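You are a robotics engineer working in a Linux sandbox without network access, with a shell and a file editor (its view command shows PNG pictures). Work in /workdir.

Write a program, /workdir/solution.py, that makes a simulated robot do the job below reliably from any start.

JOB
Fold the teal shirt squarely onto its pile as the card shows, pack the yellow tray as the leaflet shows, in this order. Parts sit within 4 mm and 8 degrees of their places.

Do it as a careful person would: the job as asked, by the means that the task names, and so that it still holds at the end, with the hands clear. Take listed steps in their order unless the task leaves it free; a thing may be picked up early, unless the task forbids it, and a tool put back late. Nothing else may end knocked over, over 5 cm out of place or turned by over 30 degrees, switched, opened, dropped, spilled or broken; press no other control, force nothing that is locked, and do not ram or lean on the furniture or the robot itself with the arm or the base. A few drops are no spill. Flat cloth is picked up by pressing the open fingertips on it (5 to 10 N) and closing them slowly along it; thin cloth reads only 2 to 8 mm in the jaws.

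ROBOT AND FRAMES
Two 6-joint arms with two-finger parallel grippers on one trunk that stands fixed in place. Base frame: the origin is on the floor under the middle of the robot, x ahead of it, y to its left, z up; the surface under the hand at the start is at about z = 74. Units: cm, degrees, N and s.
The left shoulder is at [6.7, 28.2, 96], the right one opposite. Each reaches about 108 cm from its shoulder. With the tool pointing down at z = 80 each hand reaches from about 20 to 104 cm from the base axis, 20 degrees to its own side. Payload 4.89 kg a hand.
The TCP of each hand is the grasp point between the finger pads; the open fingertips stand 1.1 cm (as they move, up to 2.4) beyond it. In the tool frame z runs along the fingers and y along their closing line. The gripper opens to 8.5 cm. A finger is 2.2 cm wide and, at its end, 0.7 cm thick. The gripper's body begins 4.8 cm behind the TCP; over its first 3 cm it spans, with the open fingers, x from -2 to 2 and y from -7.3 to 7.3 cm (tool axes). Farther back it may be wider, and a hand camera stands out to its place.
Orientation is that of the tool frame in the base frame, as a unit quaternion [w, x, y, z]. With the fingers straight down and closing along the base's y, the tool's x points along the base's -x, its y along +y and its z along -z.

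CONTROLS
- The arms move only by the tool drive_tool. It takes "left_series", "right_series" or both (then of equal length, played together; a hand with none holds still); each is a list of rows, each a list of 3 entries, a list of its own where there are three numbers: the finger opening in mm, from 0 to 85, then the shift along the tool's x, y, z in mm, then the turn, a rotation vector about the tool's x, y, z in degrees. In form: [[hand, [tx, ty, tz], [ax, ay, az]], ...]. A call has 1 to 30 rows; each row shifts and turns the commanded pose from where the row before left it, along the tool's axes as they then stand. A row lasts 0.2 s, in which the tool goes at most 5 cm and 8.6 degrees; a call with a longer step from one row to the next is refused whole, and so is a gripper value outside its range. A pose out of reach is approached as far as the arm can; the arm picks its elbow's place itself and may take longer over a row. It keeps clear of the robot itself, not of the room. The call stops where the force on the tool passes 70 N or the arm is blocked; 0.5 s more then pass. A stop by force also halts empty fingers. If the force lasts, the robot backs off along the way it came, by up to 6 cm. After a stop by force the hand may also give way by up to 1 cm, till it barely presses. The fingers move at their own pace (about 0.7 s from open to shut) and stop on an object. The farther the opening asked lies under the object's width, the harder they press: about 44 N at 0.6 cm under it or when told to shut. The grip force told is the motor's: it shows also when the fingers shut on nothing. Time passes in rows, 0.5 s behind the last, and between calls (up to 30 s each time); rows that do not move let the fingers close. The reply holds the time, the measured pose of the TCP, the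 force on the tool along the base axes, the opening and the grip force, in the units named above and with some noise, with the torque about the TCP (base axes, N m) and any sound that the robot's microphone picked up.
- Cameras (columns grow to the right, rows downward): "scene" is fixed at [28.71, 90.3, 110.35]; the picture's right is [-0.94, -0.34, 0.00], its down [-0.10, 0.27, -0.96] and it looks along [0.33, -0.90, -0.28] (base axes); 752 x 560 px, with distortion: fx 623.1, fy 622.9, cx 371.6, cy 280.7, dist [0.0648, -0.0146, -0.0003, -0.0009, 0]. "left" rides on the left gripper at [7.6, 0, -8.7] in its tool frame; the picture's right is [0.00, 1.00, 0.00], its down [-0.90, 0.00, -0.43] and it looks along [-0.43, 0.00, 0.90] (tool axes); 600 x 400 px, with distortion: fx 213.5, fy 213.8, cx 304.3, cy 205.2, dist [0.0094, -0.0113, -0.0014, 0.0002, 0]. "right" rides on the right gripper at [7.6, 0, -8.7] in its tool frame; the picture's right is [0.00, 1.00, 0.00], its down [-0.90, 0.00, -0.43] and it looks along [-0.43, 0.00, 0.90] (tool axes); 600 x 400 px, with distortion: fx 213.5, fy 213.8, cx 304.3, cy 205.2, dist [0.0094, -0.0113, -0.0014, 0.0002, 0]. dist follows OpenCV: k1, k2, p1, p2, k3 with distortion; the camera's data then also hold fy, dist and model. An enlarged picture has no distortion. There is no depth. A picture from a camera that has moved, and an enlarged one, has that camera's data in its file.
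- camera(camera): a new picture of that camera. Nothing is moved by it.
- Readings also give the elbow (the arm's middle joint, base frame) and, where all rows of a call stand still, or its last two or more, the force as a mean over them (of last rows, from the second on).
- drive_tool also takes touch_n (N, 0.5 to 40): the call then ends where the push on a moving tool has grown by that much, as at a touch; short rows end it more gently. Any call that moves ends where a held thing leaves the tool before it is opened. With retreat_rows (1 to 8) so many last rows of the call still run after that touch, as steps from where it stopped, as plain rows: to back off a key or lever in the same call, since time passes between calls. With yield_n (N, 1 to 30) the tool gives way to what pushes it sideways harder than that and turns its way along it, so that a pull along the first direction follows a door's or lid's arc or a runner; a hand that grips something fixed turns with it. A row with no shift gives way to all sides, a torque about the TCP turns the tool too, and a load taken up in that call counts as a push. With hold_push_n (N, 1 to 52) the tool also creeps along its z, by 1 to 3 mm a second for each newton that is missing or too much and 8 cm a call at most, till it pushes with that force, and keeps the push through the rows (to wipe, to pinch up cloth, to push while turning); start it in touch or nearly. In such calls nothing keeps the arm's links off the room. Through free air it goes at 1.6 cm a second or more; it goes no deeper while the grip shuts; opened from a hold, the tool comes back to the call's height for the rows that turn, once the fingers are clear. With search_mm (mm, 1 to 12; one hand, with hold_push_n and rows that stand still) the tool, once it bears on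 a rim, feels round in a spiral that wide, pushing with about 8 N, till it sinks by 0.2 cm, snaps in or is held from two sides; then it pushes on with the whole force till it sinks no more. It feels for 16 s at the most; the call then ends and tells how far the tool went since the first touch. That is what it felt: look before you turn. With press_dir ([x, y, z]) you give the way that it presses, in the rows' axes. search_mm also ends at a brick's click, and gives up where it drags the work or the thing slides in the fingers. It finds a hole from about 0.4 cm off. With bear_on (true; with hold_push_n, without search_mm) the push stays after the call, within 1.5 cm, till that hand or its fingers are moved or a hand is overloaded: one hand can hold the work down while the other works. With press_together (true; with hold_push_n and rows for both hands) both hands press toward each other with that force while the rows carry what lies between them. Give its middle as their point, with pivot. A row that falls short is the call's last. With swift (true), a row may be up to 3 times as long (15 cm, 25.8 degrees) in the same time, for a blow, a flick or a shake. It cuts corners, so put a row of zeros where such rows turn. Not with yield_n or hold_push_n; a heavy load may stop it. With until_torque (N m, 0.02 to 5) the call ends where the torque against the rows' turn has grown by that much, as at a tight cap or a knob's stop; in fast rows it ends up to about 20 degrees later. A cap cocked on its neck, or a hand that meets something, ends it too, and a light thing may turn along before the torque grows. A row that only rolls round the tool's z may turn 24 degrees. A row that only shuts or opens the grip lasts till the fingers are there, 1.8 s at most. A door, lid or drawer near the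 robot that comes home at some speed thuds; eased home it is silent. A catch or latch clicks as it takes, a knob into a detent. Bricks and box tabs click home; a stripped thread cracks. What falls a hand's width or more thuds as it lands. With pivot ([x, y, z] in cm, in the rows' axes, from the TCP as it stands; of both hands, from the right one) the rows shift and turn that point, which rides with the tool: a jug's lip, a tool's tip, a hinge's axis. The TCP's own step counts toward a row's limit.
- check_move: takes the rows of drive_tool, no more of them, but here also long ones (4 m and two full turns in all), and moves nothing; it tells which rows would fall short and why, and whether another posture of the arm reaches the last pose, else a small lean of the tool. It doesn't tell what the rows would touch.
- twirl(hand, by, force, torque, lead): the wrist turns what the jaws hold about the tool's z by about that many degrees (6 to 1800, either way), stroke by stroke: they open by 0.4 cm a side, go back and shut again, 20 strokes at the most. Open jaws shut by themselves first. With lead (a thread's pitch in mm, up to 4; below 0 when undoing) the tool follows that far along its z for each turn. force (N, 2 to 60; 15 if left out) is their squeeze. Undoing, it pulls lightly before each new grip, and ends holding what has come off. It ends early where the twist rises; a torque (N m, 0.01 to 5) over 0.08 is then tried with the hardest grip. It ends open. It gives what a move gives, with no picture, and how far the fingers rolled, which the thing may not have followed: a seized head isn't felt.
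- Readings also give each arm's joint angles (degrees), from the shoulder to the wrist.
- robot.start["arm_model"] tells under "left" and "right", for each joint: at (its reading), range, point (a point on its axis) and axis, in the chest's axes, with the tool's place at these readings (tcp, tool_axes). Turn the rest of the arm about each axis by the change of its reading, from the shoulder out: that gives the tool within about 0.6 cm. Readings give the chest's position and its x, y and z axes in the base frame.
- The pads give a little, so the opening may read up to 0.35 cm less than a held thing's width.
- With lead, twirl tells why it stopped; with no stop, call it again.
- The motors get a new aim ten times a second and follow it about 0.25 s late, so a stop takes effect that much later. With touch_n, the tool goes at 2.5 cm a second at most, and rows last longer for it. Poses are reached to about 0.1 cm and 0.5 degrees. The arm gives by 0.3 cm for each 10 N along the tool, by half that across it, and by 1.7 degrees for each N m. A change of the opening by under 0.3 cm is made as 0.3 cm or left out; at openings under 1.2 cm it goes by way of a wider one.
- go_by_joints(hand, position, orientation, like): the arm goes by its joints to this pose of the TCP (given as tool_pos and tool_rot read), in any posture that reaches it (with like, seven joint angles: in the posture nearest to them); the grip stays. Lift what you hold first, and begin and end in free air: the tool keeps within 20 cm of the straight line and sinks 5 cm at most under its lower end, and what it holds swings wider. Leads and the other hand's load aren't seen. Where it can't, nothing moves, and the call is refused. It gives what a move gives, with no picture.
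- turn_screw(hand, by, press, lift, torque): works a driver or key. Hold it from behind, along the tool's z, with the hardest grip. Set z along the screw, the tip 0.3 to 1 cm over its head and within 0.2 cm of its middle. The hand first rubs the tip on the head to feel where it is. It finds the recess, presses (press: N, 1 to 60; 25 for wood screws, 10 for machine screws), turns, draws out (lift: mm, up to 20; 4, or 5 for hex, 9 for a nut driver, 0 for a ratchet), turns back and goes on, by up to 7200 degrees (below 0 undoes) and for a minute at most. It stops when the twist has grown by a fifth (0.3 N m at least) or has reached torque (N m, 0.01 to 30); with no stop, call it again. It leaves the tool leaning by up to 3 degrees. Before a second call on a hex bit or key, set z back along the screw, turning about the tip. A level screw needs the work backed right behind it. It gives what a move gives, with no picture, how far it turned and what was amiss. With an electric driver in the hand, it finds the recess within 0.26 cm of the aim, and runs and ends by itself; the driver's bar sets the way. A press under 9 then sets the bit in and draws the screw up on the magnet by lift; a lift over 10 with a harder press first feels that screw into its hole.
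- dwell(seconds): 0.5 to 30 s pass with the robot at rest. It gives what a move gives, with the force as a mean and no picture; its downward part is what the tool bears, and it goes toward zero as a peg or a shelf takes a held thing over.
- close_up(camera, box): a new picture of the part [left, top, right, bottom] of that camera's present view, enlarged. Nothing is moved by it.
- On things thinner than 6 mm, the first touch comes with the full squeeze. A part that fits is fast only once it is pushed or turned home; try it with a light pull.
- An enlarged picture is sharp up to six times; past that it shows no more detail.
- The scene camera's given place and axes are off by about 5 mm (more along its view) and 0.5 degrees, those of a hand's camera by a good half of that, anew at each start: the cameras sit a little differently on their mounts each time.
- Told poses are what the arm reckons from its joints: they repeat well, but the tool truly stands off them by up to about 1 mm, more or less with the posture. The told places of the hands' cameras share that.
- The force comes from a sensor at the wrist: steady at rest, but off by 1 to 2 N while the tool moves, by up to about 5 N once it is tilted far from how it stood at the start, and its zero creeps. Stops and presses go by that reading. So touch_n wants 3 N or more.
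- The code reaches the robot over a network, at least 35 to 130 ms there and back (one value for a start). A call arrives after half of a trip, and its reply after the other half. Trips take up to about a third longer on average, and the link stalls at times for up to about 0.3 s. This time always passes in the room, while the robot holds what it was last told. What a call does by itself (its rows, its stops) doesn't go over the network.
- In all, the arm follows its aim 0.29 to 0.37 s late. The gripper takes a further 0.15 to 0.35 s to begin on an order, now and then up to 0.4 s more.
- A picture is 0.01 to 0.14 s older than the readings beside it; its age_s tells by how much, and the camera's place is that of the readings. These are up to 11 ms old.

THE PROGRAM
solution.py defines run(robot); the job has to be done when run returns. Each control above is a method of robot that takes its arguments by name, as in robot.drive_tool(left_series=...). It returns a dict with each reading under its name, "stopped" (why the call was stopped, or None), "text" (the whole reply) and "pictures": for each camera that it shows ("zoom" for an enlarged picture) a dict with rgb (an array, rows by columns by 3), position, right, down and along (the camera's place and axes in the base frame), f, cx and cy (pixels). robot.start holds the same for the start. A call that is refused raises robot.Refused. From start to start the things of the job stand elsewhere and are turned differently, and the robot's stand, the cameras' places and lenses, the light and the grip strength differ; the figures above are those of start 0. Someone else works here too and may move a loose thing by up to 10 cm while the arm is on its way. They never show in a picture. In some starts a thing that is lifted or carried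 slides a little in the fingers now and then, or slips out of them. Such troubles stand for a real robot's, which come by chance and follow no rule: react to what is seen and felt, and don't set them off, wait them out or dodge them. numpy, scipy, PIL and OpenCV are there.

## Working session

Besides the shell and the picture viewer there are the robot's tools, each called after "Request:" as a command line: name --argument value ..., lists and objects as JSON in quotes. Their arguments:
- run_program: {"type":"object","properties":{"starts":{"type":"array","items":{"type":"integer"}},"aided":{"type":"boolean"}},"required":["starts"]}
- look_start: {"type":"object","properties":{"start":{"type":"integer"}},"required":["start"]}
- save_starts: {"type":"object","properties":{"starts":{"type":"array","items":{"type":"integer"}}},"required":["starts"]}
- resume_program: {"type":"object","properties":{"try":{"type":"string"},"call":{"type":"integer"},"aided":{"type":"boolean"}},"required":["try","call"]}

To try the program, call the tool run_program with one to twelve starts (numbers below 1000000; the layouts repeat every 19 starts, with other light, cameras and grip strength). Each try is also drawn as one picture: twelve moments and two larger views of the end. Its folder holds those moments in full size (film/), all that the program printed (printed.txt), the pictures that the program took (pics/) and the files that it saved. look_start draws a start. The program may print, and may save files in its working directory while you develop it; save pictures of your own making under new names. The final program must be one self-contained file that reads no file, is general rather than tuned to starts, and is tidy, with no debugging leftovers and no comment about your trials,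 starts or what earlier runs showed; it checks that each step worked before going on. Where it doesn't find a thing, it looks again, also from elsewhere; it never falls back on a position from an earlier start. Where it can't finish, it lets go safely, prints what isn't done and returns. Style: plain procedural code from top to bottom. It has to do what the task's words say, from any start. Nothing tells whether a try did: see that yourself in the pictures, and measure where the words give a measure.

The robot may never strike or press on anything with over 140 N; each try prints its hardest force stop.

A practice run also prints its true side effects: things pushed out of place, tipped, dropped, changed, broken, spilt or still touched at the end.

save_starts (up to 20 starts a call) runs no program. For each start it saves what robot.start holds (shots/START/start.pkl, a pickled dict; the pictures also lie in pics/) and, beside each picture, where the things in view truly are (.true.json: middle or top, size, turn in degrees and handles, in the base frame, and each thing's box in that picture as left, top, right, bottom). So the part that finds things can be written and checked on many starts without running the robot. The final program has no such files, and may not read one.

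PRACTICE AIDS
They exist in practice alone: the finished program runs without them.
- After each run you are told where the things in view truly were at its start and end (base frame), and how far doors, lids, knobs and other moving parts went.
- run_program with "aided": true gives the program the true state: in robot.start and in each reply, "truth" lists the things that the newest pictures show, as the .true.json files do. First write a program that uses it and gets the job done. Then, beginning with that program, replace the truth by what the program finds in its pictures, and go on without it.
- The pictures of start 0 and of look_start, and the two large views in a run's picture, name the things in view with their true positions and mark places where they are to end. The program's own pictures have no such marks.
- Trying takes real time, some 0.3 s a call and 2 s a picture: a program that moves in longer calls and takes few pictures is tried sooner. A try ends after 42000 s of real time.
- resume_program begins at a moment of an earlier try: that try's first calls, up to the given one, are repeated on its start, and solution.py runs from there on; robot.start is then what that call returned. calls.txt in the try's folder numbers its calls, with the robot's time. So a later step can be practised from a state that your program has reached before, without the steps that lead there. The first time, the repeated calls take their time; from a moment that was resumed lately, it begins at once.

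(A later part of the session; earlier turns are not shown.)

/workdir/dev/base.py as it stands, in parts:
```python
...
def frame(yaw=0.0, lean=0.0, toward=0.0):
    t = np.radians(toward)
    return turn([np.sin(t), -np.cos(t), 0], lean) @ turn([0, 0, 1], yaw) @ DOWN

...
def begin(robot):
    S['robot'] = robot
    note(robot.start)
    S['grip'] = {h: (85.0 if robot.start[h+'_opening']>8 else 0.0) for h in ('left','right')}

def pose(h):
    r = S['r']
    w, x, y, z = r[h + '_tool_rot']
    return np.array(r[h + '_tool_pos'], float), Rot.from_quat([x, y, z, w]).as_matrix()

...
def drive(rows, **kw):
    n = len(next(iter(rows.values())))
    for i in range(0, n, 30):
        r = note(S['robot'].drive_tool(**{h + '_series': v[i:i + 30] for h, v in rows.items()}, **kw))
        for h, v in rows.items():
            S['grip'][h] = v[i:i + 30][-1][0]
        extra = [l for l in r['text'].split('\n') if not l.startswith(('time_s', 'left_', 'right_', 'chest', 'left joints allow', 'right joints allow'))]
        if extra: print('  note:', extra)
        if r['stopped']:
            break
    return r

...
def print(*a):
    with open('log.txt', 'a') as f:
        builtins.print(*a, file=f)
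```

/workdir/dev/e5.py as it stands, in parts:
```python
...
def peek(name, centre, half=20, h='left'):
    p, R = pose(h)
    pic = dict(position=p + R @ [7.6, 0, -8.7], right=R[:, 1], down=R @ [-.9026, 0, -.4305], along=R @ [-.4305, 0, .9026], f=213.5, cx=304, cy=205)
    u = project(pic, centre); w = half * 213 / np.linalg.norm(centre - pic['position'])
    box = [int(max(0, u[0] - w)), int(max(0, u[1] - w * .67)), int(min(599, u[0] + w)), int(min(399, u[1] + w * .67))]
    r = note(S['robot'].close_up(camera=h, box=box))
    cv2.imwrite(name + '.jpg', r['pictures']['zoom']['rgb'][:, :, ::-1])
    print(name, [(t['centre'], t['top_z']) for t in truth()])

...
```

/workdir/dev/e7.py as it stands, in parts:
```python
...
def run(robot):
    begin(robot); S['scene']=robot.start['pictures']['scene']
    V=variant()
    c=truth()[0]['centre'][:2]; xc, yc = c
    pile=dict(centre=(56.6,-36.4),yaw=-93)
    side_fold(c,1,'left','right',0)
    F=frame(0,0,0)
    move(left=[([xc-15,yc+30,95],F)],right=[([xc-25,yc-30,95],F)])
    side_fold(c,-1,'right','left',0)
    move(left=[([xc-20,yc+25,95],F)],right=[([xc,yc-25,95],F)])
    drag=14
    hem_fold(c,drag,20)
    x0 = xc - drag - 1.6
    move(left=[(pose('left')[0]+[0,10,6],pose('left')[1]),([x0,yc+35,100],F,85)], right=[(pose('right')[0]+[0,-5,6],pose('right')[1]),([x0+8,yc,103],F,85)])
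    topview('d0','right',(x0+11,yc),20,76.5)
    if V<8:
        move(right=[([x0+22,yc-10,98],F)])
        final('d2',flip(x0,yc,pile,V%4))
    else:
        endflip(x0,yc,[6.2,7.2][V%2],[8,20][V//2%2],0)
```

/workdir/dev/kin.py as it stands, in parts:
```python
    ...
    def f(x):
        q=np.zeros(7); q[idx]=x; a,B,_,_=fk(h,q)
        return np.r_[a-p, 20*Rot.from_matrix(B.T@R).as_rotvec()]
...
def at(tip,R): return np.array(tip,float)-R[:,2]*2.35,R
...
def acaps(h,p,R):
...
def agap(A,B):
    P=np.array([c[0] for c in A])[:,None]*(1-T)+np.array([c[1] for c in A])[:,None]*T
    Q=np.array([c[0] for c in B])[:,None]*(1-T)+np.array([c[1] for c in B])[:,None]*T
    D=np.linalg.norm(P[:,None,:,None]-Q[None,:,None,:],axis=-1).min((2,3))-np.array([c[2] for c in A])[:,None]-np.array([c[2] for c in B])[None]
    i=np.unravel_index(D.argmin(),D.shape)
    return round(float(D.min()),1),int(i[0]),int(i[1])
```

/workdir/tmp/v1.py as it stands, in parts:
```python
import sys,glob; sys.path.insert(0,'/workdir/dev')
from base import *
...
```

View /workdir/tmp/m.png

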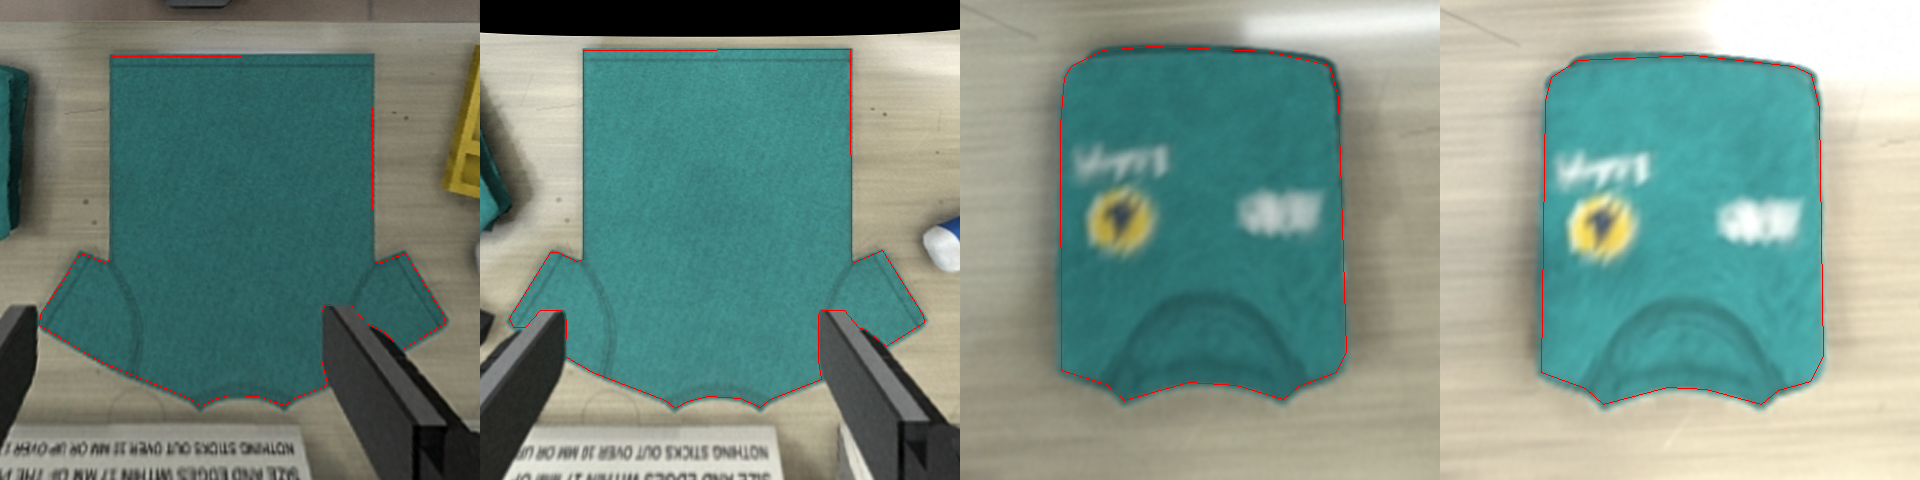

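```bash
cd /workdir/dev; cat > s1_core.py <<'E'
"""Fold the teal shirt onto its pile, then pack the yellow tray.

Lengths are in cm, angles in degrees and grip openings in mm. A place on the
table is (x, y, heading); a waypoint of a hand is (position, axes, opening).
"""
import cv2
import numpy as np
from scipy.optimize import least_squares
from scipy.spatial.transform import Rotation

TABLE = 74.0
HANDS = ('left', 'right')
SIDE = {'left': 1, 'right': -1}
UP = np.array([0.0, 0.0, 1.0])
OPEN = 85.0
ARM_SPAN = 80.6

state = {}


# ---------------------------------------------------------------- geometry

def turn(axis, degrees):
    axis = np.asarray(axis, float)
    return Rotation.from_rotvec(axis / np.linalg.norm(axis) * np.radians(degrees)).as_matrix()


def upright(yaw=0.0, lean=0.0, toward=0.0):
    """Axes of a tool that points down, rolled by yaw and leaning toward a bearing."""
    bearing = np.radians(toward)
    return turn([np.sin(bearing), -np.cos(bearing), 0], lean) @ turn(UP, yaw) @ np.diag([-1.0, 1.0, -1.0])


def point(place, u, v, z=TABLE):
    """The point u ahead of a place and v to its left, at height z."""
    return np.array([place[0], place[1], z]) + turn(UP, place[2]) @ [u, v, 0.0]


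def wrap(angle, period=360.0):
    return (angle + period / 2) % period - period / 2


def finger_length(opening):
    """How far the fingertips stand beyond the TCP."""
    return 5.715 * np.sqrt(1 - (opening / 114.3 - 0.093) ** 2) - 3.24


def tip_at(position, axes, opening=0.0):
    return np.asarray(position, float) - axes[:, 2] * finger_length(opening), axes, opening


def reaches(hand, position, axes, opening=None):
    """Whether upper arm and forearm are long enough for this pose."""
    wrist = position - axes[:, 2] * 24.2 - [6.0, 42.0 * SIDE[hand], 96.0]
    bearing = np.arctan2(wrist[1], wrist[0]) + SIDE[hand] * np.arcsin(min(1.0, 13.4 / np.hypot(*wrist[:2])))
    ahead = np.array([np.cos(bearing), np.sin(bearing), 0.0])
    link = np.cross(axes[:, 2], np.cross(UP, ahead))
    forearm_end = wrist - 10.0 * link / np.linalg.norm(link)
    return np.hypot(forearm_end @ ahead, forearm_end[2]) < ARM_SPAN


# ------------------------------------------------------------------ motion

def call(control, **arguments):
    reply = getattr(state['robot'], control)(**arguments)
    state['now'].update(reply)
    return reply


def pose(hand):
    w, x, y, z = state['now'][hand + '_tool_rot']
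    return np.array(state['now'][hand + '_tool_pos'], float), Rotation.from_quat([x, y, z, w]).as_matrix()


def opening_of(hand):
    return 10.0 * state['now'][hand + '_opening']


def rows_for(paths, step):
    """Cut the hands' paths into rows that drive_tool takes, keeping them in step."""
    here = {hand: pose(hand) + (state['grip'][hand],) for hand in paths}
    rows = {hand: [] for hand in paths}
    for index in range(max(map(len, paths.values()))):
        goals = {hand: path[min(index, len(path) - 1)] for hand, path in paths.items()}
        shifts = {hand: goals[hand][0] - here[hand][0] for hand in paths}
        turns = {hand: Rotation.from_matrix(here[hand][1].T @ goals[hand][1]).as_rotvec() for hand in paths}
        count = int(np.ceil(max([1.0] + [np.linalg.norm(shift) / step for shift in shifts.values()]
                                + [np.degrees(np.linalg.norm(vector)) / 8.5 for vector in turns.values()])))
        for hand in paths:
            _, axes, opening = here[hand]
            for row in range(count):
                current = axes @ Rotation.from_rotvec(turns[hand] * row / count).as_matrix()
                rows[hand].append([float(opening + (goals[hand][2] - opening) * (row + 1) / count),
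                                   (current.T @ shifts[hand] * 10 / count).tolist(),
                                   np.degrees(turns[hand] / count).tolist()])
        here = goals
    return rows


def drive(paths, step=4.8, **options):
    """Play the paths; returns the last reply, however it ended."""
    rows = rows_for(paths, step)
    for first in range(0, max(map(len, rows.values())), 30):
        part = {hand: series[first:first + 30] for hand, series in rows.items()}
        reply = call('drive_tool', **{hand + '_series': series for hand, series in part.items()}, **options)
        for hand, series in part.items():
            state['grip'][hand] = series[-1][0]
        if reply['stopped'] or 'out of reach' in reply['text']:
            break
    return reply


def move(paths, step=4.8, **options):
    """Play the paths, which have to end where they were meant to."""
    reply = drive(paths, step, **options)
    for hand, path in paths.items():
        position, axes = pose(hand)
        off = np.linalg.norm(position - path[-1][0])
        twist = np.degrees(Rotation.from_matrix(axes.T @ path[-1][1]).magnitude())
        if off > (2.5 if options else 1.2) or twist > 6:
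            raise RuntimeError(f'the {hand} hand did not arrive ({reply["stopped"] or "out of reach"})')


def rest_pose(hand):
    return np.array([48.0, 34.0 * SIDE[hand], 100.0]), upright(), OPEN


def withdraw(*hands):
    """Raise the empty hands and take them to their own sides."""
    paths = {}
    for hand in hands:
        position, axes = pose(hand)
        raised = np.array([position[0], position[1], max(position[2], 90.0)])
        paths[hand] = [(raised, axes, state['grip'][hand]), rest_pose(hand)]
        if not reaches(hand, raised, axes):
            paths[hand][0] = (raised + 0.15 * (rest_pose(hand)[0] - raised), axes, state['grip'][hand])
    move(paths)


# ------------------------------------------------------------------ vision

def photograph(hand):
    """A picture by a hand's camera, with the tool's pose and the opening beside it."""
    picture = call('camera', camera=hand)['pictures'][hand]
    return dict(picture, hand=hand, tool=pose(hand), opening=opening_of(hand), rgb=picture['rgb'].astype(np.float32))


def camera_of(picture, mount=None):
    """Place and axes of a picture's camera, corrected for the error of its mount."""
    if mount is None:
        mount = state['mount'][picture['hand']]
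    axes = np.column_stack([picture['right'], picture['down'], picture['along']])
    return picture['position'] + axes @ mount[:3], axes @ Rotation.from_rotvec(mount[3:], degrees=True).as_matrix()


def behind_fingers(picture, points):
    position, axes = picture['tool']
    eye = (picture['position'] - position) @ axes
    rays = (points - position) @ axes - eye
    hidden = np.zeros(points.shape[:-1], bool)
    for face in (1.5, -1.5):
        share = (face - eye[0]) / np.minimum(rays[..., 0], -1e-6)
        y, z = eye[1] + share * rays[..., 1], eye[2] + share * rays[..., 2]
        finger = (np.abs(y) > picture['opening'] / 20 - 0.6) & (z < finger_length(picture['opening']) + 0.6)
        hidden |= (share < 1) & (finger | (z < -3.0))
    return hidden


def sample(picture, image, points):
    """The image's values where the picture shows these points (a 2-D array of them); nan where it doesn't."""
    position, axes = camera_of(picture)
    local = (points - position) @ axes
    depth = np.maximum(local[..., 2], 1e-3)
    x, y = np.clip(local[..., 0] / depth, -3, 3), np.clip(local[..., 1] / depth, -3, 3)
    k1, k2, p1, p2, k3 = picture['dist']
    r2 = x * x + y * y
    gain = 1 + k1 * r2 + k2 * r2 ** 2 + k3 * r2 ** 3
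    column = picture['f'] * (x * gain + 2 * p1 * x * y + p2 * (r2 + 2 * x * x)) + picture['cx']
    row = picture['fy'] * (y * gain + p1 * (r2 + 2 * y * y) + 2 * p2 * x * y) + picture['cy']
    values = cv2.remap(image, column.astype(np.float32), row.astype(np.float32), cv2.INTER_LINEAR)
    outside = (r2 > 3.2) | (column < 2) | (row < 2) | (column > image.shape[1] - 3) | (row > image.shape[0] - 3)
    values[outside | behind_fingers(picture, points)] = np.nan
    return values


def grid(place, half_u, half_v, z, pitch):
    """A level grid of points round a place: rows run along its heading."""
    u, v = np.meshgrid(np.arange(-half_u, half_u + 1e-6, pitch), np.arange(-half_v, half_v + 1e-6, pitch), indexing='ij')
    return np.stack([u, v, np.zeros_like(u)], -1) @ turn(UP, place[2]).T + [place[0], place[1], z]


def mirrored(half):
    """A whole outline, anticlockwise, from its left half listed from the front."""
    return np.array(list(half) + [(u, -v) for u, v in half[::-1] if v], float)


def rectangle(length, width):
    return mirrored([(length / 2, width / 2), (-length / 2, width / 2)])


def along_outline(corners, pitch=0.7, margin=0.6):
    """Points on an outline, away from its corners, and the outward normals there."""
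    points, normals = [], []
    for start, end in zip(corners, np.roll(corners, -1, 0)):
        length = np.linalg.norm(end - start)
        way = (end - start) / length
        count = max(1, int((length - 2 * margin) / pitch))
        for index in range(count):
            points.append(start + way * (length / 2 + (index - (count - 1) / 2) * pitch))
            normals.append((way[1], -way[0]))
    return np.array(points), np.array(normals)


def search(pictures, masks, corners, z, area, headings, pitch=0.5, band=2.0):
    """The place in an area at which an outline covers the masks best, and how well (up to 1)."""
    points = grid(area[:2] + (0.0,), area[2], area[3], z, pitch)
    votes = sum(np.nan_to_num(sample(picture, mask.astype(np.float32) * 2 - 1, points))
                for picture, mask in zip(pictures, masks))
    votes = np.clip(votes, -1, 1)
    radius = int((np.linalg.norm(corners, axis=1).max() + band) / pitch) + 1
    best = (-1.0, None)
    for heading in headings:
        inside = np.zeros((2 * radius + 1,) * 2, np.uint8)
        polygon = (corners @ turn(UP, heading)[:2, :2].T)[:, ::-1] / pitch + radius
        cv2.fillPoly(inside, [np.round(polygon * 16).astype(np.int32)], 1, shift=4)
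        rim = cv2.dilate(inside, cv2.getStructuringElement(cv2.MORPH_ELLIPSE, (2 * int(band / pitch) + 1,) * 2)) - inside
        kernel = (inside / inside.sum() - rim / rim.sum()).astype(np.float32) / 2
        match = cv2.filter2D(votes, -1, kernel, borderType=cv2.BORDER_CONSTANT)
        peak = np.unravel_index(match.argmax(), match.shape)
        if match[peak] > best[0]:
            best = (float(match[peak]), np.array([*points[peak][:2], heading]))
    return best[1], best[0]


def edge_offsets(picture, image, points, normals, reach, contrast):
    """How far out along each normal the image falls most steeply; nan where it shows no edge."""
    steps = np.linspace(-reach, reach, 41)
    profiles = sample(picture, image, points[:, None] + normals[:, None] * steps[:, None])
    seen = np.isfinite(profiles).all(1)
    profiles = np.nan_to_num(profiles)
    fall = np.maximum(-np.gradient(cv2.GaussianBlur(profiles, (0, 1), 1.5), axis=1), 0)
    peak = fall.argmax(1)
    weights = np.maximum(fall - 0.4 * fall.max(1, keepdims=True), 0) * (np.abs(np.arange(41) - peak[:, None]) < 10)
    offsets = weights @ steps / np.maximum(weights.sum(1), 1e-9)
    clear = profiles[:, :5].mean(1) - profiles[:, -5:].mean(1) > contrast
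    return np.where(seen & clear & (peak > 2) & (peak < 38), offsets, np.nan)


def placed(outline, place):
    """An outline's points and normals in the base frame."""
    plane = turn(UP, place[2])[:, :2].T
    return outline[0] @ plane + [place[0], place[1], 0.0], outline[1] @ plane


def fit(pictures, images, outline, heights, place, reaches_out, contrast, calibrate=False):
    """Fit an upright prism's outline to the images' edges; returns its place and the share of it that fits.

    With calibrate, the error of the camera's mount is fitted too, which takes views from several sides.
    """
    hand = pictures[0]['hand']
    share = 0.0
    for reach in reaches_out:
        points, normals = placed(outline, place)
        sightings = []
        for picture, image in zip(pictures, images):
            eye, axes = camera_of(picture)
            levels = np.where(((eye - points) * normals).sum(1) > 0, heights[0], heights[1])
            lifted = points + levels[:, None] * UP
            offsets = edge_offsets(picture, image, lifted, normals, reach, contrast)
            found = np.flatnonzero(np.isfinite(offsets))
            sightings.append((picture, found, levels[found], (lifted + offsets[:, None] * normals - eye)[found] @ axes))
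        if sum(len(found) for _, found, _, _ in sightings) < 10:
            return place, 0.0

        def misses(values):
            points, normals = placed(outline, values[:3])
            mount = values[4:] if calibrate else None
            parts = []
            for picture, found, levels, rays in sightings:
                eye, axes = camera_of(picture, mount)
                rays = rays @ axes.T
                hits = eye + rays * ((levels - eye[2]) / rays[:, 2])[:, None]
                parts.append(((hits - points[found]) * normals[found]).sum(1) - values[3])
            return np.concatenate(parts + [0.01 * (values[:3] - place), 0.4 * values[3:]])

        result = least_squares(misses, np.r_[place, 0.0, state['mount'][hand] if calibrate else []],
                               loss='cauchy', f_scale=reach / 8)
        place = result.x[:3]
        fitting = np.concatenate([found for _, found, _, _ in sightings])[np.abs(result.fun[:-len(result.x)]) < reach / 2.5]
        share = len(set(fitting)) / len(points)
        if calibrate and share > 0.4:
            state['mount'][hand] = np.clip(result.x[4:], -1.2, 1.2)
    return place, share


def view_pose(hand, target, height, yaw=0.0):
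    """A pose from which the hand's camera sees a spot on the table, leaning toward it where it lies far off."""
    away = np.array([target[0] - 6.0, target[1] - 42.0 * SIDE[hand]])
    bearing = np.degrees(np.arctan2(away[1], away[0]))
    for lean in range(0, 60, 4):
        axes = upright(yaw, lean, bearing)
        eye = np.array([target[0], target[1], TABLE]) - axes @ [-0.17, 0.0, 0.985] * height
        position = eye - axes @ [7.6, 0.0, -8.7]
        if reaches(hand, position, axes):
            break
    return position, axes, OPEN


def look(hand, target, height, yaw=0.0):
    move({hand: [view_pose(hand, target, height, yaw)]})
    return photograph(hand)


def look_round(hand, target, height):
    """Pictures of a spot from three sides and at differing heights."""
    return [look(hand, target, height * factor, yaw) for yaw, factor in ((80, 1.0), (0, 0.85), (-80, 1.0))]
E
cat > s2_shirt.py <<'E'


# --------------------------------------------------------------- the shirt

SHIRT_HALF = [(19.9, 0.0), (20.0, 2.2), (21.3, 5.4), (15.8, 17.4), (10.7, 25.9), (1.6, 20.5), (3.0, 16.6), (-23.2, 16.6)]
SHIRT = mirrored(SHIRT_HALF)
PILE = mirrored([(9.7, 0.0), (9.9, 2.2), (10.9, 5.2), (9.0, 8.9), (-8.5, 8.9), (-10.5, 8.2), (-11.1, 3.0)])
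PILE_TOP = TABLE + 4.2
CLOTH_AREA = (72.0, -25.0, 50.0, 70.0)
HOLD_V = 6.7


def teal(picture):
    rgb = picture['rgb']
    return np.minimum(rgb[..., 1], rgb[..., 2]) - rgb[..., 0]


def teal_mask(picture):
    rgb = picture['rgb']
    return (teal(picture) > 0.3 * rgb.mean(2) + 3) & (rgb[..., 2] > 0.7 * rgb[..., 1]) & (rgb[..., 2] < 1.4 * rgb[..., 1])


def fit_cloth(pictures, outline, heights, place, reaches_out=(2.0, 1.0), calibrate=False):
    return fit(pictures, [teal(picture) for picture in pictures], outline, heights, place, reaches_out, 18, calibrate)


def find_shirt():
    """The spread shirt's place. Its outline, seen from several sides, also calibrates the right camera."""
    pictures = []
    for target in ((68.0, -10.0), (74.0, 4.0), (60.0, -24.0)):
        pictures.append(look('right', target, 54.0))
        place, match = search(pictures, map(teal_mask, pictures), SHIRT, TABLE, CLOTH_AREA, range(-24, 25, 3))
        if match < 0.6:
            continue
        pictures += look_round('right', point(place, -8.0, -8.0), 38.0)
        place, share = fit_cloth(pictures, along_outline(SHIRT), (TABLE + 0.2, TABLE + 0.3), place, (2.0, 1.2, 1.0), True)
        if share > 0.6:
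            return place
    raise RuntimeError('the spread shirt was not found')


def find_pile(near):
    """The place of the pile's top shirt, headed toward its collar."""
    for shift, height in ((0.0, 42.0), (-10.0, 52.0), (8.0, 52.0)):
        picture = look('right', (near[0], near[1] + shift), height)
        place, match = search([picture], [teal_mask(picture)], PILE, PILE_TOP - 0.7, (near[0], near[1], 26.0, 24.0),
                              range(-45, 46, 3), band=1.5)
        if match < 0.65:
            continue
        if np.hypot(place[0] - near[0], place[1] - near[1] - shift) > 4:
            picture = look('right', place, 42.0)
        place, share = fit_cloth([picture], along_outline(PILE), (TABLE + 1.0, PILE_TOP - 0.7), place)
        if share > 0.6:
            return place
    raise RuntimeError('the pile was not found')


def outer_finger_at(position, axes, opening, inward):
    """The waypoint that puts the lowest corner of the outer finger at a position."""
    across = axes[:, 1] * np.sign(axes[:, 1] @ inward)
    return tip_at(position + across * (opening / 20 + 0.7) + UP * 0.75 * abs(axes[2, 0]), axes, opening)


def pinch(grabs):
    """Pinch edges of cloth; grabs holds for each hand: point on the edge, axes, way inward, depth.

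    The inner finger rests on the cloth while the outer one sweeps the edge toward it.
    """
    approach, sweep = {}, {}
    for hand, (edge, axes, inward, depth) in grabs.items():
        width = 10 * (depth + 1.3) / np.sqrt(1 - axes[2, 1] ** 2)
        start = edge - inward * 2.0 + UP * (0.1 if abs(axes[2, 1]) > 0.15 else 0.4)
        end = start + inward * (depth + 0.4)
        approach[hand] = [outer_finger_at(start + UP * height, axes, width, inward) for height in (6.0, 2.0, 0.0)]
        sweep[hand] = [approach[hand][-1]] * 3
        sweep[hand] += [outer_finger_at(start + (end - start) * share, axes, width + (9 - width) * share, inward)
                        for share in np.linspace(0, 1, 8)[1:]]
        sweep[hand] += [sweep[hand][-1][:2] + (0.0,)] * 4
    move(approach)
    move(sweep, hold_push_n=7)
    return all(opening_of(hand) > 1.1 for hand in grabs)


def release(ways, slide=2.4):
    """Open the fingers while they slide out of the cloth, each hand along its way, and rise."""
    paths = {}
    for hand, way in ways.items():
        position, axes = pose(hand)
        paths[hand] = [(position + way * out + UP * up, axes, opening) for out, up, opening in (
            (0.0, 0.0, 10.0), (0.6, 0.1, 24.0), (1.2, 0.2, 24.0), (slide, 0.5, 24.0), (slide + 0.3, 2.5, 24.0), (0.0, 8.0, 24.0))]
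    move(paths)


def take_edges(grabs):
    """Pinch the edges, deeper if the fingers come up empty."""
    for extra in (0.0, 0.6, 1.2):
        if pinch({hand: grab[:3] + (grab[3] + extra,) for hand, grab in grabs.items()}):
            return
        release({hand: -grab[2] for hand, grab in grabs.items()})
    raise RuntimeError('the cloth could not be pinched')


def side_fold_plan(shirt, side, sleeve_hand, lean):
    """Grabs and arcs that lay one side of the shirt over its back."""
    axes = turn(UP, shirt[2]) @ upright(0.0, lean)
    inward = turn(UP, shirt[2]) @ [0.0, -side, 0.0]
    hem_hand = HANDS[sleeve_hand == 'left']
    slant = abs(axes[2, 0])
    grabs, arcs = {}, {}
    for hand, u, edge, depth, line in ((sleeve_hand, 9.8 + 1.6 * slant, 25.6, 2.8, 9.6), (hem_hand, -20.8, 16.6, 2.7, 9.3)):
        grabs[hand] = (point(shirt, u, side * edge), axes, inward, depth)
        radius = edge - depth - line
        arcs[hand] = [tip_at(point(shirt, u, side * (line + (radius + 0.3) * np.cos(np.pi * share)),
                                   TABLE + 0.3 + 1.1 * share + 0.75 * slant + 0.55 * radius * np.sin(np.pi * share)), axes)
                      for share in np.linspace(0, 1, 17)[1:]]
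    return grabs, arcs


def fold_side(shirt, side):
    """Fold one side in, the hands leaning forward no more than their reach needs."""
    near_hand, far_hand = HANDS[::side]
    for lean, sleeve_hand in sorted([(lean, hand) for lean in range(0, 45, 2) for hand in HANDS],
                                    key=lambda option: option[0] + 7 * (option[1] == far_hand)):
        grabs, arcs = side_fold_plan(shirt, side, sleeve_hand, lean)
        if all(reaches(hand, *waypoint) for hand, arc in arcs.items() for waypoint in arc + [
                tip_at(grabs[hand][0] + UP * 7, grabs[hand][1]), tip_at(arc[-1][0] + grabs[hand][2] * 2.7 + UP * 2, arc[-1][1])]):
            break
    else:
        raise RuntimeError('the sleeve is out of reach')
    hem_hand = HANDS[sleeve_hand == 'left']
    over = {hand: [tip_at(grab[0] + grab[2] + UP * 9, grab[1], 42.0)] for hand, grab in grabs.items()}
    if sleeve_hand == near_hand:
        move(over)
    else:
        move({sleeve_hand: over[sleeve_hand]})
        move({hem_hand: over[hem_hand]})
    take_edges(grabs)
    move(arcs)
    release({hand: grab[2] for hand, grab in grabs.items()})
    if sleeve_hand == far_hand:
        withdraw(hem_hand)
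        withdraw(sleeve_hand)
    else:
        withdraw(*HANDS)


def cloth_edge(picture, place, start, end, z, reach=3.5):
    """Offsets of the cloth's edge from a line in a place's frame, the cloth lying to the line's left."""
    points, normals = along_outline(np.array([start, end], float))
    points, normals = placed((points[:len(points) // 2], normals[:len(points) // 2]), place)
    offsets = edge_offsets(picture, teal(picture), points + UP * z, normals, reach, 18)
    if np.isfinite(offsets).mean() < 0.5:
        raise RuntimeError('an edge of the shirt is not where the fold should have put it')
    return float(np.nanmedian(offsets))


def check_sides(shirt, folded):
    """See that the folded sides lie along their lines; returns the shirt's place as it now lies."""
    picture = look('right', point(shirt, -2.0, 0.0), 52.0)
    points, normals = along_outline(SHIRT)
    unmoved = np.all([points[:, 1] * side < 7.5 for side in folded], 0)
    shirt, share = fit_cloth([picture], (points[unmoved], normals[unmoved]), (TABLE + 0.2, TABLE + 0.3), shirt)
    edges = {}
    for side in folded:
        edges[side] = [9.1 + cloth_edge(picture, shirt, (middle + 5 * side, 9.1 * side), (middle - 5 * side, 9.1 * side), TABLE + 0.6)
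                       for middle in (-17.0, 10.0)]
    if share < 0.4 or np.abs(np.array(list(edges.values())) - 9.1).max() > 2.5:
        raise RuntimeError('a side of the shirt did not stay folded')
    return shirt, edges


def fold_hem(shirt, middle):
    """Draw the strip within easy reach and lay its hem just below the collar; returns the fold's place."""
    drag = float(np.clip(shirt[0] - 55.0, 8.0, 21.0))
    heading = turn(UP, shirt[2])
    grabs, paths = {}, {}
    for hand in HANDS:
        v = middle + 6.2 * SIDE[hand]
        axes = heading @ upright(-90 * SIDE[hand], 12, -90 * SIDE[hand])
        grabs[hand] = (point(shirt, -23.2, v), axes, heading[:, 0], 2.9)
        paths[hand] = [tip_at(point(shirt, -20.6 - drag * share, v, TABLE + 0.5 + 2.5 * min(1, 3 * share)), axes)
                       for share in np.linspace(0, 1, 9)[1:]]
        for share in np.linspace(0, 1, 21)[2:]:
            position = point(shirt, -drag - 2.3 - 18.2 * np.cos(np.pi * share), v - middle * share,
                             TABLE + 1.9 + 0.5 * share + 11 * np.sin(np.pi * share))
            paths[hand].append(tip_at(position, turn(heading[:, 1], 20 * max(0, 2 * share - 1)) @ axes))
    move({hand: [tip_at(grab[0] + [2.0, 5.0 * SIDE[hand], 12.0], grab[1], 42.0)] for hand, grab in grabs.items()})
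    take_edges(grabs)
    move(paths)
    release({hand: heading[:, 0] for hand in HANDS}, 3.2)
    withdraw(*HANDS)
    return np.r_[point(shirt, -drag - 1.6, 0.0)[:2], shirt[2]]


def measure_packet(fold):
    """The middle of the folded packet's fold, headed toward its collar, and the packet's width and length."""
    picture = look('right', point(fold, 9.0, 0.0), 38.0)
    z = TABLE + 1.3
    for reach in (5.0, 2.0):
        left = cloth_edge(picture, fold, (8.0, 9.1), (1.5, 9.1), z, reach)
        right = cloth_edge(picture, fold, (1.5, -9.1), (8.0, -9.1), z, reach)
        near_left = cloth_edge(picture, fold, (0.0, 8.0), (0.0, 2.0), z, reach)
        near_right = cloth_edge(picture, fold, (0.0, -2.0), (0.0, -8.0), z, reach)
        fold = np.r_[point(fold, -(near_left + near_right) / 2, (left - right) / 2)[:2],
                     fold[2] + np.degrees((near_left - near_right) / 10.0)]
    length = 22.8 + cloth_edge(picture, fold, (21.4, -3.0), (21.4, 3.0), TABLE + 0.5)
    width = 18.2 + left + right
    if abs(width - 18.0) > 2.5 or abs(length - 22.5) > 3.0:
        raise RuntimeError('the folded shirt has not the size of those on its pile')
    return fold, width, length


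def holding(middle, heading, tilts, leans):
    """Waypoints of both hands on the corners of the fold. The left hand has the packet's right corner."""
    waypoints = {}
    for hand, tilt, lean in zip(HANDS, tilts, leans):
        axes = turn(UP, heading) @ turn([0, -1, 0], tilt) @ turn([SIDE[hand], 0, 0], lean) @ upright(90.0)
        waypoints[hand] = tip_at(middle - turn(UP, heading)[:, 1] * HOLD_V * SIDE[hand], axes)
    return waypoints


def through(stations, pitch=3.6):
    """Paths of both hands through stations (x, y, z, heading, two tilts, two leans)."""
    paths = {hand: [] for hand in HANDS}
    for start, end in zip(stations, stations[1:]):
        start, end = np.array(start, float), np.array(end, float)
        swing = np.hypot(end[3] - start[3], np.abs(end[4:6] - start[4:6]).max())
        count = int(np.ceil(max(np.linalg.norm(end[:3] - start[:3]) / pitch, swing / 8.0)))
        for share in np.linspace(0, 1, count + 1)[1:]:
            station = start + (end - start) * share
            for hand, waypoint in holding(station[:3], station[3], station[4:6], station[6:]).items():
                paths[hand].append(waypoint)
    return paths


def laying_stations(pile, lean):
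    """Stations that touch the hanging packet's collar down on the pile's and lay it toward the robot."""
    stations = []
    for share in np.linspace(0, 1, 12):
        position = point(pile, 10.2 - 20.4 * share, 0.0, PILE_TOP + 1.8 + 20.0 * (1 - share) ** 0.85 * (1 + 0.25 * share))
        stations.append([*position, pile[2] - 180, -58 + 28 * share, -40 + 10 * share, lean + (12 - lean) * 0.5 * share, 12])
    return stations


def laying_lean(pile):
    """The least lean with which the left hand reaches over the whole pile, or None."""
    for lean in range(12, 37, 4):
        if all(reaches('left', *waypoint) for waypoint in through([laying_stations(pile, lean)[0][:2] + [PILE_TOP + 24]
                                                                   + laying_stations(pile, lean)[0][3:]] + laying_stations(pile, lean))['left']):
            return lean
    return None


def slide_pile(pile, shift):
    """Push the pile sideways by its lowest shirt, with the tips of the open right hand."""
    side = np.sign(shift)
    axes = turn(UP, pile[2]) @ upright(-90 * side, 28, 90 * side)
    way = np.array([0.0, side, 0.0])
    contact = np.array([pile[0], pile[1], TABLE + 1.0]) - way * (8.9 + 1.0) / np.cos(np.radians(pile[2]))
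    move({'right': [tip_at(contact - way * 3.5 + UP * 14, axes, OPEN), tip_at(contact - way * 3.0, axes, OPEN)]})
    move({'right': [tip_at(contact + way * abs(shift), axes, OPEN)]}, step=1.0)
    move({'right': [tip_at(contact + way * (abs(shift) - 3.0), axes, OPEN), tip_at(contact + way * (abs(shift) - 4.0) + UP * 14, axes, OPEN)]})


def take_packet(fold):
    """Pinch the corners of the fold with crossed hands, so that a half turn uncrosses them."""
    inward = turn(UP, fold[2])[:, 0]
    corners = holding(point(fold, 0.0, 0.0), fold[2], (27, 27), (12, 12))
    grabs = {hand: (point(fold, 0.0, -HOLD_V * SIDE[hand]), corners[hand][1], inward, 2.8) for hand in HANDS}
    move({'right': [tip_at(grabs['right'][0] + UP * 10, grabs['right'][1], 45.0)]})
    take_edges({'right': grabs['right']})
    move({'right': [holding(point(fold, 2.4, 0.0, TABLE + 1.6), fold[2], (tilt, tilt), (12, 12))['right']
                    for tilt in np.linspace(27, -28, 8)]})
    move({'left': [tip_at(point(fold, -8.0, 16.0, TABLE + 9), grabs['left'][1], 45.0),
                   tip_at(point(fold, -6.0, -HOLD_V, TABLE + 7), grabs['left'][1], 45.0)]})
    take_edges({'left': grabs['left']})


def turn_over(fold, pile):
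    """Lift the packet by its fold, give it a half turn and lay it front up on the pile."""
    lean = laying_lean(pile)
    laying = laying_stations(pile, lean)
    hanging = PILE_TOP + 23.5
    start = point(fold, 2.5, 0.0)
    clear = np.array([min(start[0], 56.0), min(start[1], -2.0)])
    end = np.array(laying[0][:2])
    headings = np.interp([0.25, 0.5, 0.75], [0, 1], [fold[2], laying[0][3]])
    move(through([[*start[:2], TABLE + 1.0, fold[2], 27, -28, 12, 12],
                  [*start[:2], TABLE + 12, fold[2], 45, -25, 12, 12],
                  [*clear, TABLE + 23, fold[2] - 6, 56, -20, 12, 12],
                  [*clear, hanging - 2, headings[0], 35, -15, 12, 12],
                  [*(clear + 0.2 * (end - clear)), hanging, headings[1], 8, -15, 12, 12],
                  [*(clear + 0.6 * (end - clear)), hanging, headings[2], -25, -25, (12 + lean) / 2, 12],
                  [*end, hanging] + laying[0][3:]] + laying))
    held = all(opening_of(hand) > 1.1 for hand in HANDS)
    release({hand: -turn(UP, pile[2])[:, 0] for hand in HANDS}, 3.6)
    withdraw('left')
    return held


def do_shirt():
    shirt = find_shirt()
    home = pile = find_pile(point(shirt, -10.0, -38.0))
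    withdraw(*HANDS)
    fold_side(shirt, 1)
    shirt, _ = check_sides(shirt, [1])
    withdraw('right')
    fold_side(shirt, -1)
    shirt, edges = check_sides(shirt, [1, -1])
    withdraw('right')
    fold = fold_hem(shirt, (edges[1][0] - edges[-1][0]) / 2)
    home = pile = find_pile(pile)
    while laying_lean(pile) is None:
        shift = next(shift for shift in np.arange(1.0, 30.0) if laying_lean(pile + [0, shift - 1.0, 0]) is not None)
        slide_pile(pile, shift)
        pile = find_pile(pile + [0, shift, 0])
    fold, width, length = measure_packet(fold)
    take_packet(fold)
    turn_over(fold, pile)
    look('right', pile, 40.0)
    if pile[1] - home[1] > 0.5:
        slide_pile(pile, home[1] - pile[1])
        look('right', home, 40.0)
E
cat > s4_run.py <<'E'


def run(robot):
    state.update(robot=robot, now=dict(robot.start), grip={hand: OPEN for hand in HANDS},
                 mount={hand: np.zeros(6) for hand in HANDS})
    withdraw(*HANDS)
    do_shirt()
E
cat > mock.py <<'E'
"""kinematic dry run of the shirt steps"""
import sys; sys.path.insert(0,'/workdir/dev')
import kin, numpy as np, inspect
from scipy.spatial.transform import Rotation as Rot
G={}
exec(''.join(open('/workdir/dev/'+f).read() for f in sys.argv[1].split(',')),G)
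class Robot:
    def __init__(s):
        s.p={'left':np.array([57.8,31.2,102.8]),'right':np.array([53.5,-16.8,100.2])}; s.R={h:kin.frame() for h in s.p}; s.t=0; s.w={}; s.q={h:None for h in s.p}
        s.start=s.reply()
    def reply(s):
        r=dict(stopped=None,text='')
        for h in s.p:
            x,y,z,w=Rot.from_matrix(s.R[h]).as_quat(); r[h+'_tool_pos']=s.p[h].copy(); r[h+'_tool_rot']=[w,x,y,z]; r[h+'_opening']=0.4
        return r
    def drive_tool(s,left_series=None,right_series=None,**k):
        ser={h:v for h,v in (('left',left_series),('right',right_series)) if v}
        name=[f.function for f in inspect.stack()[1:] if f.function not in ('call','drive','move')][:2]
        for i in range(len(next(iter(ser.values())))):
            for h,v in ser.items():
                assert np.linalg.norm(v[i][1])<=50 and np.linalg.norm(v[i][2])<=8.6
                s.p[h]=s.p[h]+s.R[h]@np.array(v[i][1])/10; s.R[h]=s.R[h]@Rot.from_rotvec(v[i][2],degrees=True).as_matrix()
            a,A=kin.acaps('left',s.p['left'],s.R['left']); b,B=kin.acaps('right',s.p['right'],s.R['right']); g=kin.agap(A,B)
            w=s.w.setdefault('<'.join(name),[(99,),0,0,0]); w[0]=min(w[0],g); w[1]=max(w[1],a); w[2]=max(w[2],b); w[3]+=.2; s.t+=.2
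        s.t+=.6
        return s.reply()
PI=dict(kin.PILES); PI[2]=(67,-38,0); PI[9]=(65,-42,0)
SH={0:(62.4,-15),1:(77.4,-10),2:(77.4,0),3:(67.4,5),4:(77.4,-15),5:(82.4,-15),6:(77.4,5),7:(67.4,-10),8:(77.4,0),9:(75.2,-4.1),10:(82.4,-5),11:(75.2,6.5),12:(67.4,0),13:(62.4,0),14:(77.4,-5),15:(67.4,-10),16:(82.4,-5),17:(79.7,-9.3),18:(72.4,-15)}
for n in map(int,sys.argv[2:]):
    r=Robot(); G['photograph']=lambda h:None
    def find_shirt():
        p=np.r_[SH[n],0.]; G['look']('right',(68,-10),54); G['look_round']('right',G['point'](p,-8,-8),38); return p
    pile=[np.array(PI[n],float)]; sp=G.setdefault('sp',G['slide_pile']); info=[]
    def find_pile(near): G['look']('right',pile[0],42); return pile[0]
    def slide(p,s): sp(p,s); pile[0]=p+[0,s,0]; info.append(round(float(s),1))
    def check_sides(s,f): G['look']('right',G['point'](s,-2,0),52); return s,{1:[9,9],-1:[9,9]}
    def measure(f): G['look']('right',G['point'](f,9,0),38); return f,18,23
    G.update(find_shirt=find_shirt,find_pile=find_pile,slide_pile=slide,check_sides=check_sides,measure_packet=measure)
    G['run'](r)
    print(n,'t',round(r.t),'shift',info,'hang',round(r.w['turn_over<do_shirt'][3],1),{k:(w[0],round(w[1],1),round(w[2],1)) for k,w in r.w.items() if w[0][0]<3.5 or max(w[1:3])>80.9})
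E
python3 mock.py s1_core.py,s2_shirt.py,s4_run.py 0 1 3 4 5 6 10 11 12 13 16 17 18 | sed 's/np.float64//g'
```

```text
0 t 138 shift [3.0, -3.0] hang 10.2 {'pinch<take_edges': ((3.2, 3, 0), (70.9), (63.5)), 'turn_over<do_shirt': ((-7.1, 1, 7), (80.2), (67.5)), 'release<turn_over': ((-9.1, 2, 7), (79.2), (32.3)), 'withdraw<turn_over': ((-7.1, 1, 7), (79.2), (32.3))}
1 t 141 shift [5.0, -5.0] hang 10.0 {'pinch<take_edges': ((1.6, 3, 0), (74.4), (71.2)), 'release<fold_side': ((2.0, 1, 7), (81.3), (79.4)), 'withdraw<fold_side': ((1.7, 1, 7), (80.4), (79.9))}
3 t 119 shift [] hang 9.6 {'pinch<take_edges': ((-0.5, 2, 0), (61.9), (76.4)), 'take_packet<do_shirt': ((0.1, 3, 7), (46.4), (76.4)), 'turn_over<do_shirt': ((2.4, 8, 6), (69.5), (77.2)), 'release<turn_over': ((2.4, 8, 6), (61.0), (23.2)), 'withdraw<turn_over': ((2.4, 8, 6), (61.0), (23.2))}
4 t 147 shift [9.0, -9.0] hang 10.8 {'fold_side<do_shirt': ((3.0, 2, 0), (78.6), (79.8)), 'pinch<take_edges': ((2.4, 3, 0), (78.5), (79.7)), 'release<fold_side': ((1.8, 2, 0), (69.9), (77.3)), 'withdraw<fold_side': ((1.1, 1, 7), (70.8), (78.0))}
5 t 149 shift [10.0, -10.0] hang 10.0 {'fold_side<do_shirt': ((1.8, 2, 0), (79.8), (79.8)), 'pinch<take_edges': ((0.1, 3, 0), (79.7), (79.9)), 'release<fold_side': ((0.7, 1, 7), (71.1), (79.5)), 'withdraw<fold_side': ((0.3, 1, 7), (72.0), (80.0)), 'fold_hem<do_shirt': ((4.6, 8, 8), (81.8), (71.6)), 'release<fold_hem': ((4.6, 8, 8), (85.1), (75.4))}
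6 t 120 shift [] hang 10.0 {'pinch<take_edges': ((-1.3, 2, 0), (70.0), (77.5)), 'release<fold_side': ((3.2, 7, 1), (80.0), (80.5)), 'withdraw<fold_side': ((3.0, 7, 1), (80.3), (80.0)), 'take_packet<do_shirt': ((-0.8, 3, 7), (47.2), (77.5)), 'turn_over<do_shirt': ((2.4, 8, 6), (74.3), (78.2)), 'release<turn_over': ((2.4, 8, 6), (63.7), (29.6)), 'withdraw<turn_over': ((2.4, 8, 6), (63.7), (29.6))}
10 t 144 shift [10.0, -10.0] hang 10.4 {'pinch<take_edges': ((-2.3, 2, 0), (69.4), (75.0)), 'release<fold_side': ((2.7, 1, 7), (81.2), (80.7)), 'withdraw<fold_side': ((2.5, 2, 1), (80.3), (77.6)), 'release<fold_hem': ((4.6, 8, 8), (80.9), (77.6)), 'take_packet<do_shirt': ((1.1, 2, 0), (58.5), (75.0)), 'turn_over<do_shirt': ((2.4, 8, 6), (80.6), (75.7)), 'release<turn_over': ((2.4, 8, 6), (66.9), (33.7)), 'withdraw<turn_over': ((2.4, 8, 6), (66.9), (33.7))}
11 t 120 shift [] hang 10.0 {'pinch<take_edges': ((-0.7, 2, 0), (69.4), (77.5)), 'release<fold_side': ((3.3, 7, 1), (79.0), (80.9)), 'withdraw<fold_side': ((2.8, 7, 1), (79.4), (80.5)), 'take_packet<do_shirt': ((-1.0, 3, 7), (45.1), (77.5)), 'turn_over<do_shirt': ((2.4, 8, 6), (68.1), (78.2)), 'release<turn_over': ((2.4, 8, 6), (57.7), (26.2)), 'withdraw<turn_over': ((2.4, 8, 6), (57.7), (26.2))}
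12 t 118 shift [] hang 10.0 {'pinch<take_edges': ((0.4, 2, 0), (62.9), (73.1)), 'take_packet<do_shirt': ((3.3, 3, 7), (50.8), (73.1)), 'turn_over<do_shirt': ((2.4, 8, 6), (70.4), (74.7)), 'release<turn_over': ((2.4, 8, 6), (61.5), (18.4)), 'withdraw<turn_over': ((2.4, 8, 6), (61.5), (18.4))}
13 t 116 shift [] hang 9.2 {'pinch<take_edges': ((0.8, 2, 0), (58.1), (72.6)), 'take_packet<do_shirt': ((3.4, 3, 7), (50.6), (72.6)), 'turn_over<do_shirt': ((-1.5, 1, 7), (71.9), (74.2)), 'release<turn_over': ((-4.9, 2, 7), (69.0), (26.2)), 'withdraw<turn_over': ((-1.7, 1, 7), (69.0), (26.2))}
16 t 139 shift [2.0, -2.0] hang 10.0 {'pinch<take_edges': ((-2.3, 2, 0), (69.4), (75.0)), 'release<fold_side': ((2.7, 1, 7), (81.2), (80.7)), 'withdraw<fold_side': ((2.5, 2, 1), (80.3), (77.6)), 'release<fold_hem': ((4.6, 8, 8), (80.9), (77.6)), 'take_packet<do_shirt': ((1.1, 2, 0), (58.5), (75.0)), 'turn_over<do_shirt': ((3.3, 2, 0), (80.6), (75.7))}
17 t 141 shift [8.0, -8.0] hang 9.8 {'pinch<take_edges': ((0.3, 3, 0), (74.1), (71.8)), 'release<fold_side': ((1.8, 1, 7), (81.2), (80.1)), 'withdraw<fold_side': ((1.7, 1, 7), (80.1), (80.5))}
18 t 144 shift [4.0, -4.0] hang 10.4 {'pinch<take_edges': ((2.9, 3, 0), (75.7), (79.7)), 'release<fold_side': ((3.3, 2, 0), (66.8), (72.7)), 'withdraw<fold_side': ((2.6, 2, 0), (67.8), (73.4)), 'release<turn_over': ((1.9, 1, 7), (76.7), (35.0))}
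```

```bash
cd /workdir; cat > tmp/t3.py <<'E'
import sys,itertools; sys.path.insert(0,'/workdir/dev')
from kin import *
XY=[(53,-15),(53,-10),(53,0),(53,6.5),(60,-15),(60,-5),(57,-9)]
res=[]
for tl,ll,tr,lr,zr in itertools.product((27,32,37),(0,12,20),(-28,-35,-42),(0,12,20,28),(1.6,4)):
    worst=(99,); sp=0
    for x,y in XY:
        sb,B=acaps('right',*at([x+2.4,y+6.7,74+zr],hand(0,tr,lr,1)))
        for dx,dz in ((0,.8),(2,.8),(-2.5,4)):
            sa,A=acaps('left',*at([x+dx,y-6.7,74+dz],hand(0,tl,ll,-1)))
            worst=min(worst,agap(A,B)+(x,y,dz)); sp=max(sp,sb)
    res.append((worst,round(sp,1),tl,ll,tr,lr,zr))
for tl in (27,32,37):
    for r in sorted([r for r in res if r[2]==tl and r[1]<80.6])[-4:]: print(r)
    for r in [r for r in res if r[2]==tl and r[3]==12 and r[5]==12 and r[6]==1.6]: print('  ',r)
print()
for x,y,a in [(52.5,-55.6,12),(53.6,-36,23),(64,-50,10),(56,-50.6,-5),(56.6,-36.4,-3)]:
    Z=turn([0,0,1],a); out=[]
    for tl,ll,tr,lr in [(-30,20,-30,12),(-15,20,-15,12),(-15,30,-15,12),(-15,30,-30,12),(-5,30,-15,12),(0,35,0,12),(-15,40,-15,12)]:
        c=np.array([x,y,80])+Z@[-13,0,0]
        sa,A=acaps('left',*at(c+6.7*Z[:,1],hand(a-180,tl,ll,-1))); sb,B=acaps('right',*at(c-6.7*Z[:,1],hand(a-180,tr,lr,1)))
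        out.append((round(sa),agap(A,B)[0]))
    print(x,y,a,out)
E
python3 tmp/t3.py | sed 's/np.float64//g'
```

```text
((4.7, 4, 6, 53, -15, 0.8), (75.6), 27, 0, -35, 0, 1.6)
((4.9, 4, 6, 53, -15, 0.8), (75.9), 27, 0, -35, 0, 4)
((5.2, 0, 1, 53, -15, 0.8), (73.3), 27, 20, -28, 0, 4)
((5.2, 2, 0, 60, -5, 4), (73.3), 27, 12, -28, 0, 4)
   ((2.0, 2, 0, 60, -5, 4), (77.1), 27, 12, -28, 12, 1.6)
   ((-1.3, 3, 7, 53, 6.5, 4), (79.6), 27, 12, -35, 12, 1.6)
   ((-6.0, 2, 7, 53, 6.5, 4), (82.0), 27, 12, -42, 12, 1.6)
((5.7, 4, 6, 53, -15, 0.8), (75.9), 32, 0, -35, 0, 4)
((5.8, 4, 6, 53, -15, 0.8), (73.0), 32, 12, -28, 0, 1.6)
((6.0, 0, 1, 53, -15, 0.8), (73.0), 32, 20, -28, 0, 1.6)
((6.7, 0, 4, 53, -15, 0.8), (73.3), 32, 20, -28, 0, 4)
   ((3.4, 3, 7, 53, 6.5, 4), (77.1), 32, 12, -28, 12, 1.6)
   ((-1.6, 3, 7, 53, 6.5, 4), (79.6), 32, 12, -35, 12, 1.6)
   ((-7.4, 2, 7, 53, 6.5, 4), (82.0), 32, 12, -42, 12, 1.6)
((6.4, 4, 6, 53, -15, 0.8), (73.0), 37, 12, -28, 0, 1.6)
((6.4, 4, 6, 53, -15, 0.8), (75.9), 37, 0, -35, 0, 4)
((7.0, 0, 4, 53, -15, 0.8), (73.3), 37, 20, -28, 0, 4)
((7.2, 4, 6, 53, -15, 0.8), (73.0), 37, 20, -28, 0, 1.6)
   ((3.9, 3, 7, 53, 6.5, 4), (77.1), 37, 12, -28, 12, 1.6)
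   ((-1.2, 3, 7, 53, 6.5, 4), (79.6), 37, 12, -35, 12, 1.6)
   ((-9.0, 3, 7, 53, 6.5, 4), (82.0), 37, 12, -42, 12, 1.6)

52.5 -55.6 12 [(79, -9.3), (79, -4.2), (76, -3.5), (76, -3.1), (76, -0.0), (75, 2.5), (73, -1.3)]
53.6 -36 23 [(65, -3.9), (65, 2.6), (61, 4.0), (61, 3.5), (61, 7.0), (59, 7.9), (58, 5.3)]
64 -50 10 [(77, 2.8), (78, 4.3), (74, 6.7), (74, 7.3), (75, 7.0), (74, 7.9), (72, 9.1)]
56 -50.6 -5 [(70, 2.4), (72, 4.3), (69, 6.7), (69, 7.3), (70, 7.0), (70, 7.9), (67, 9.1)]
56.6 -36.4 -3 [(57, 4.3), (59, 4.3), (56, 6.7), (56, 7.3), (58, 7.0), (58, 7.9), (54, 9.1)]
```

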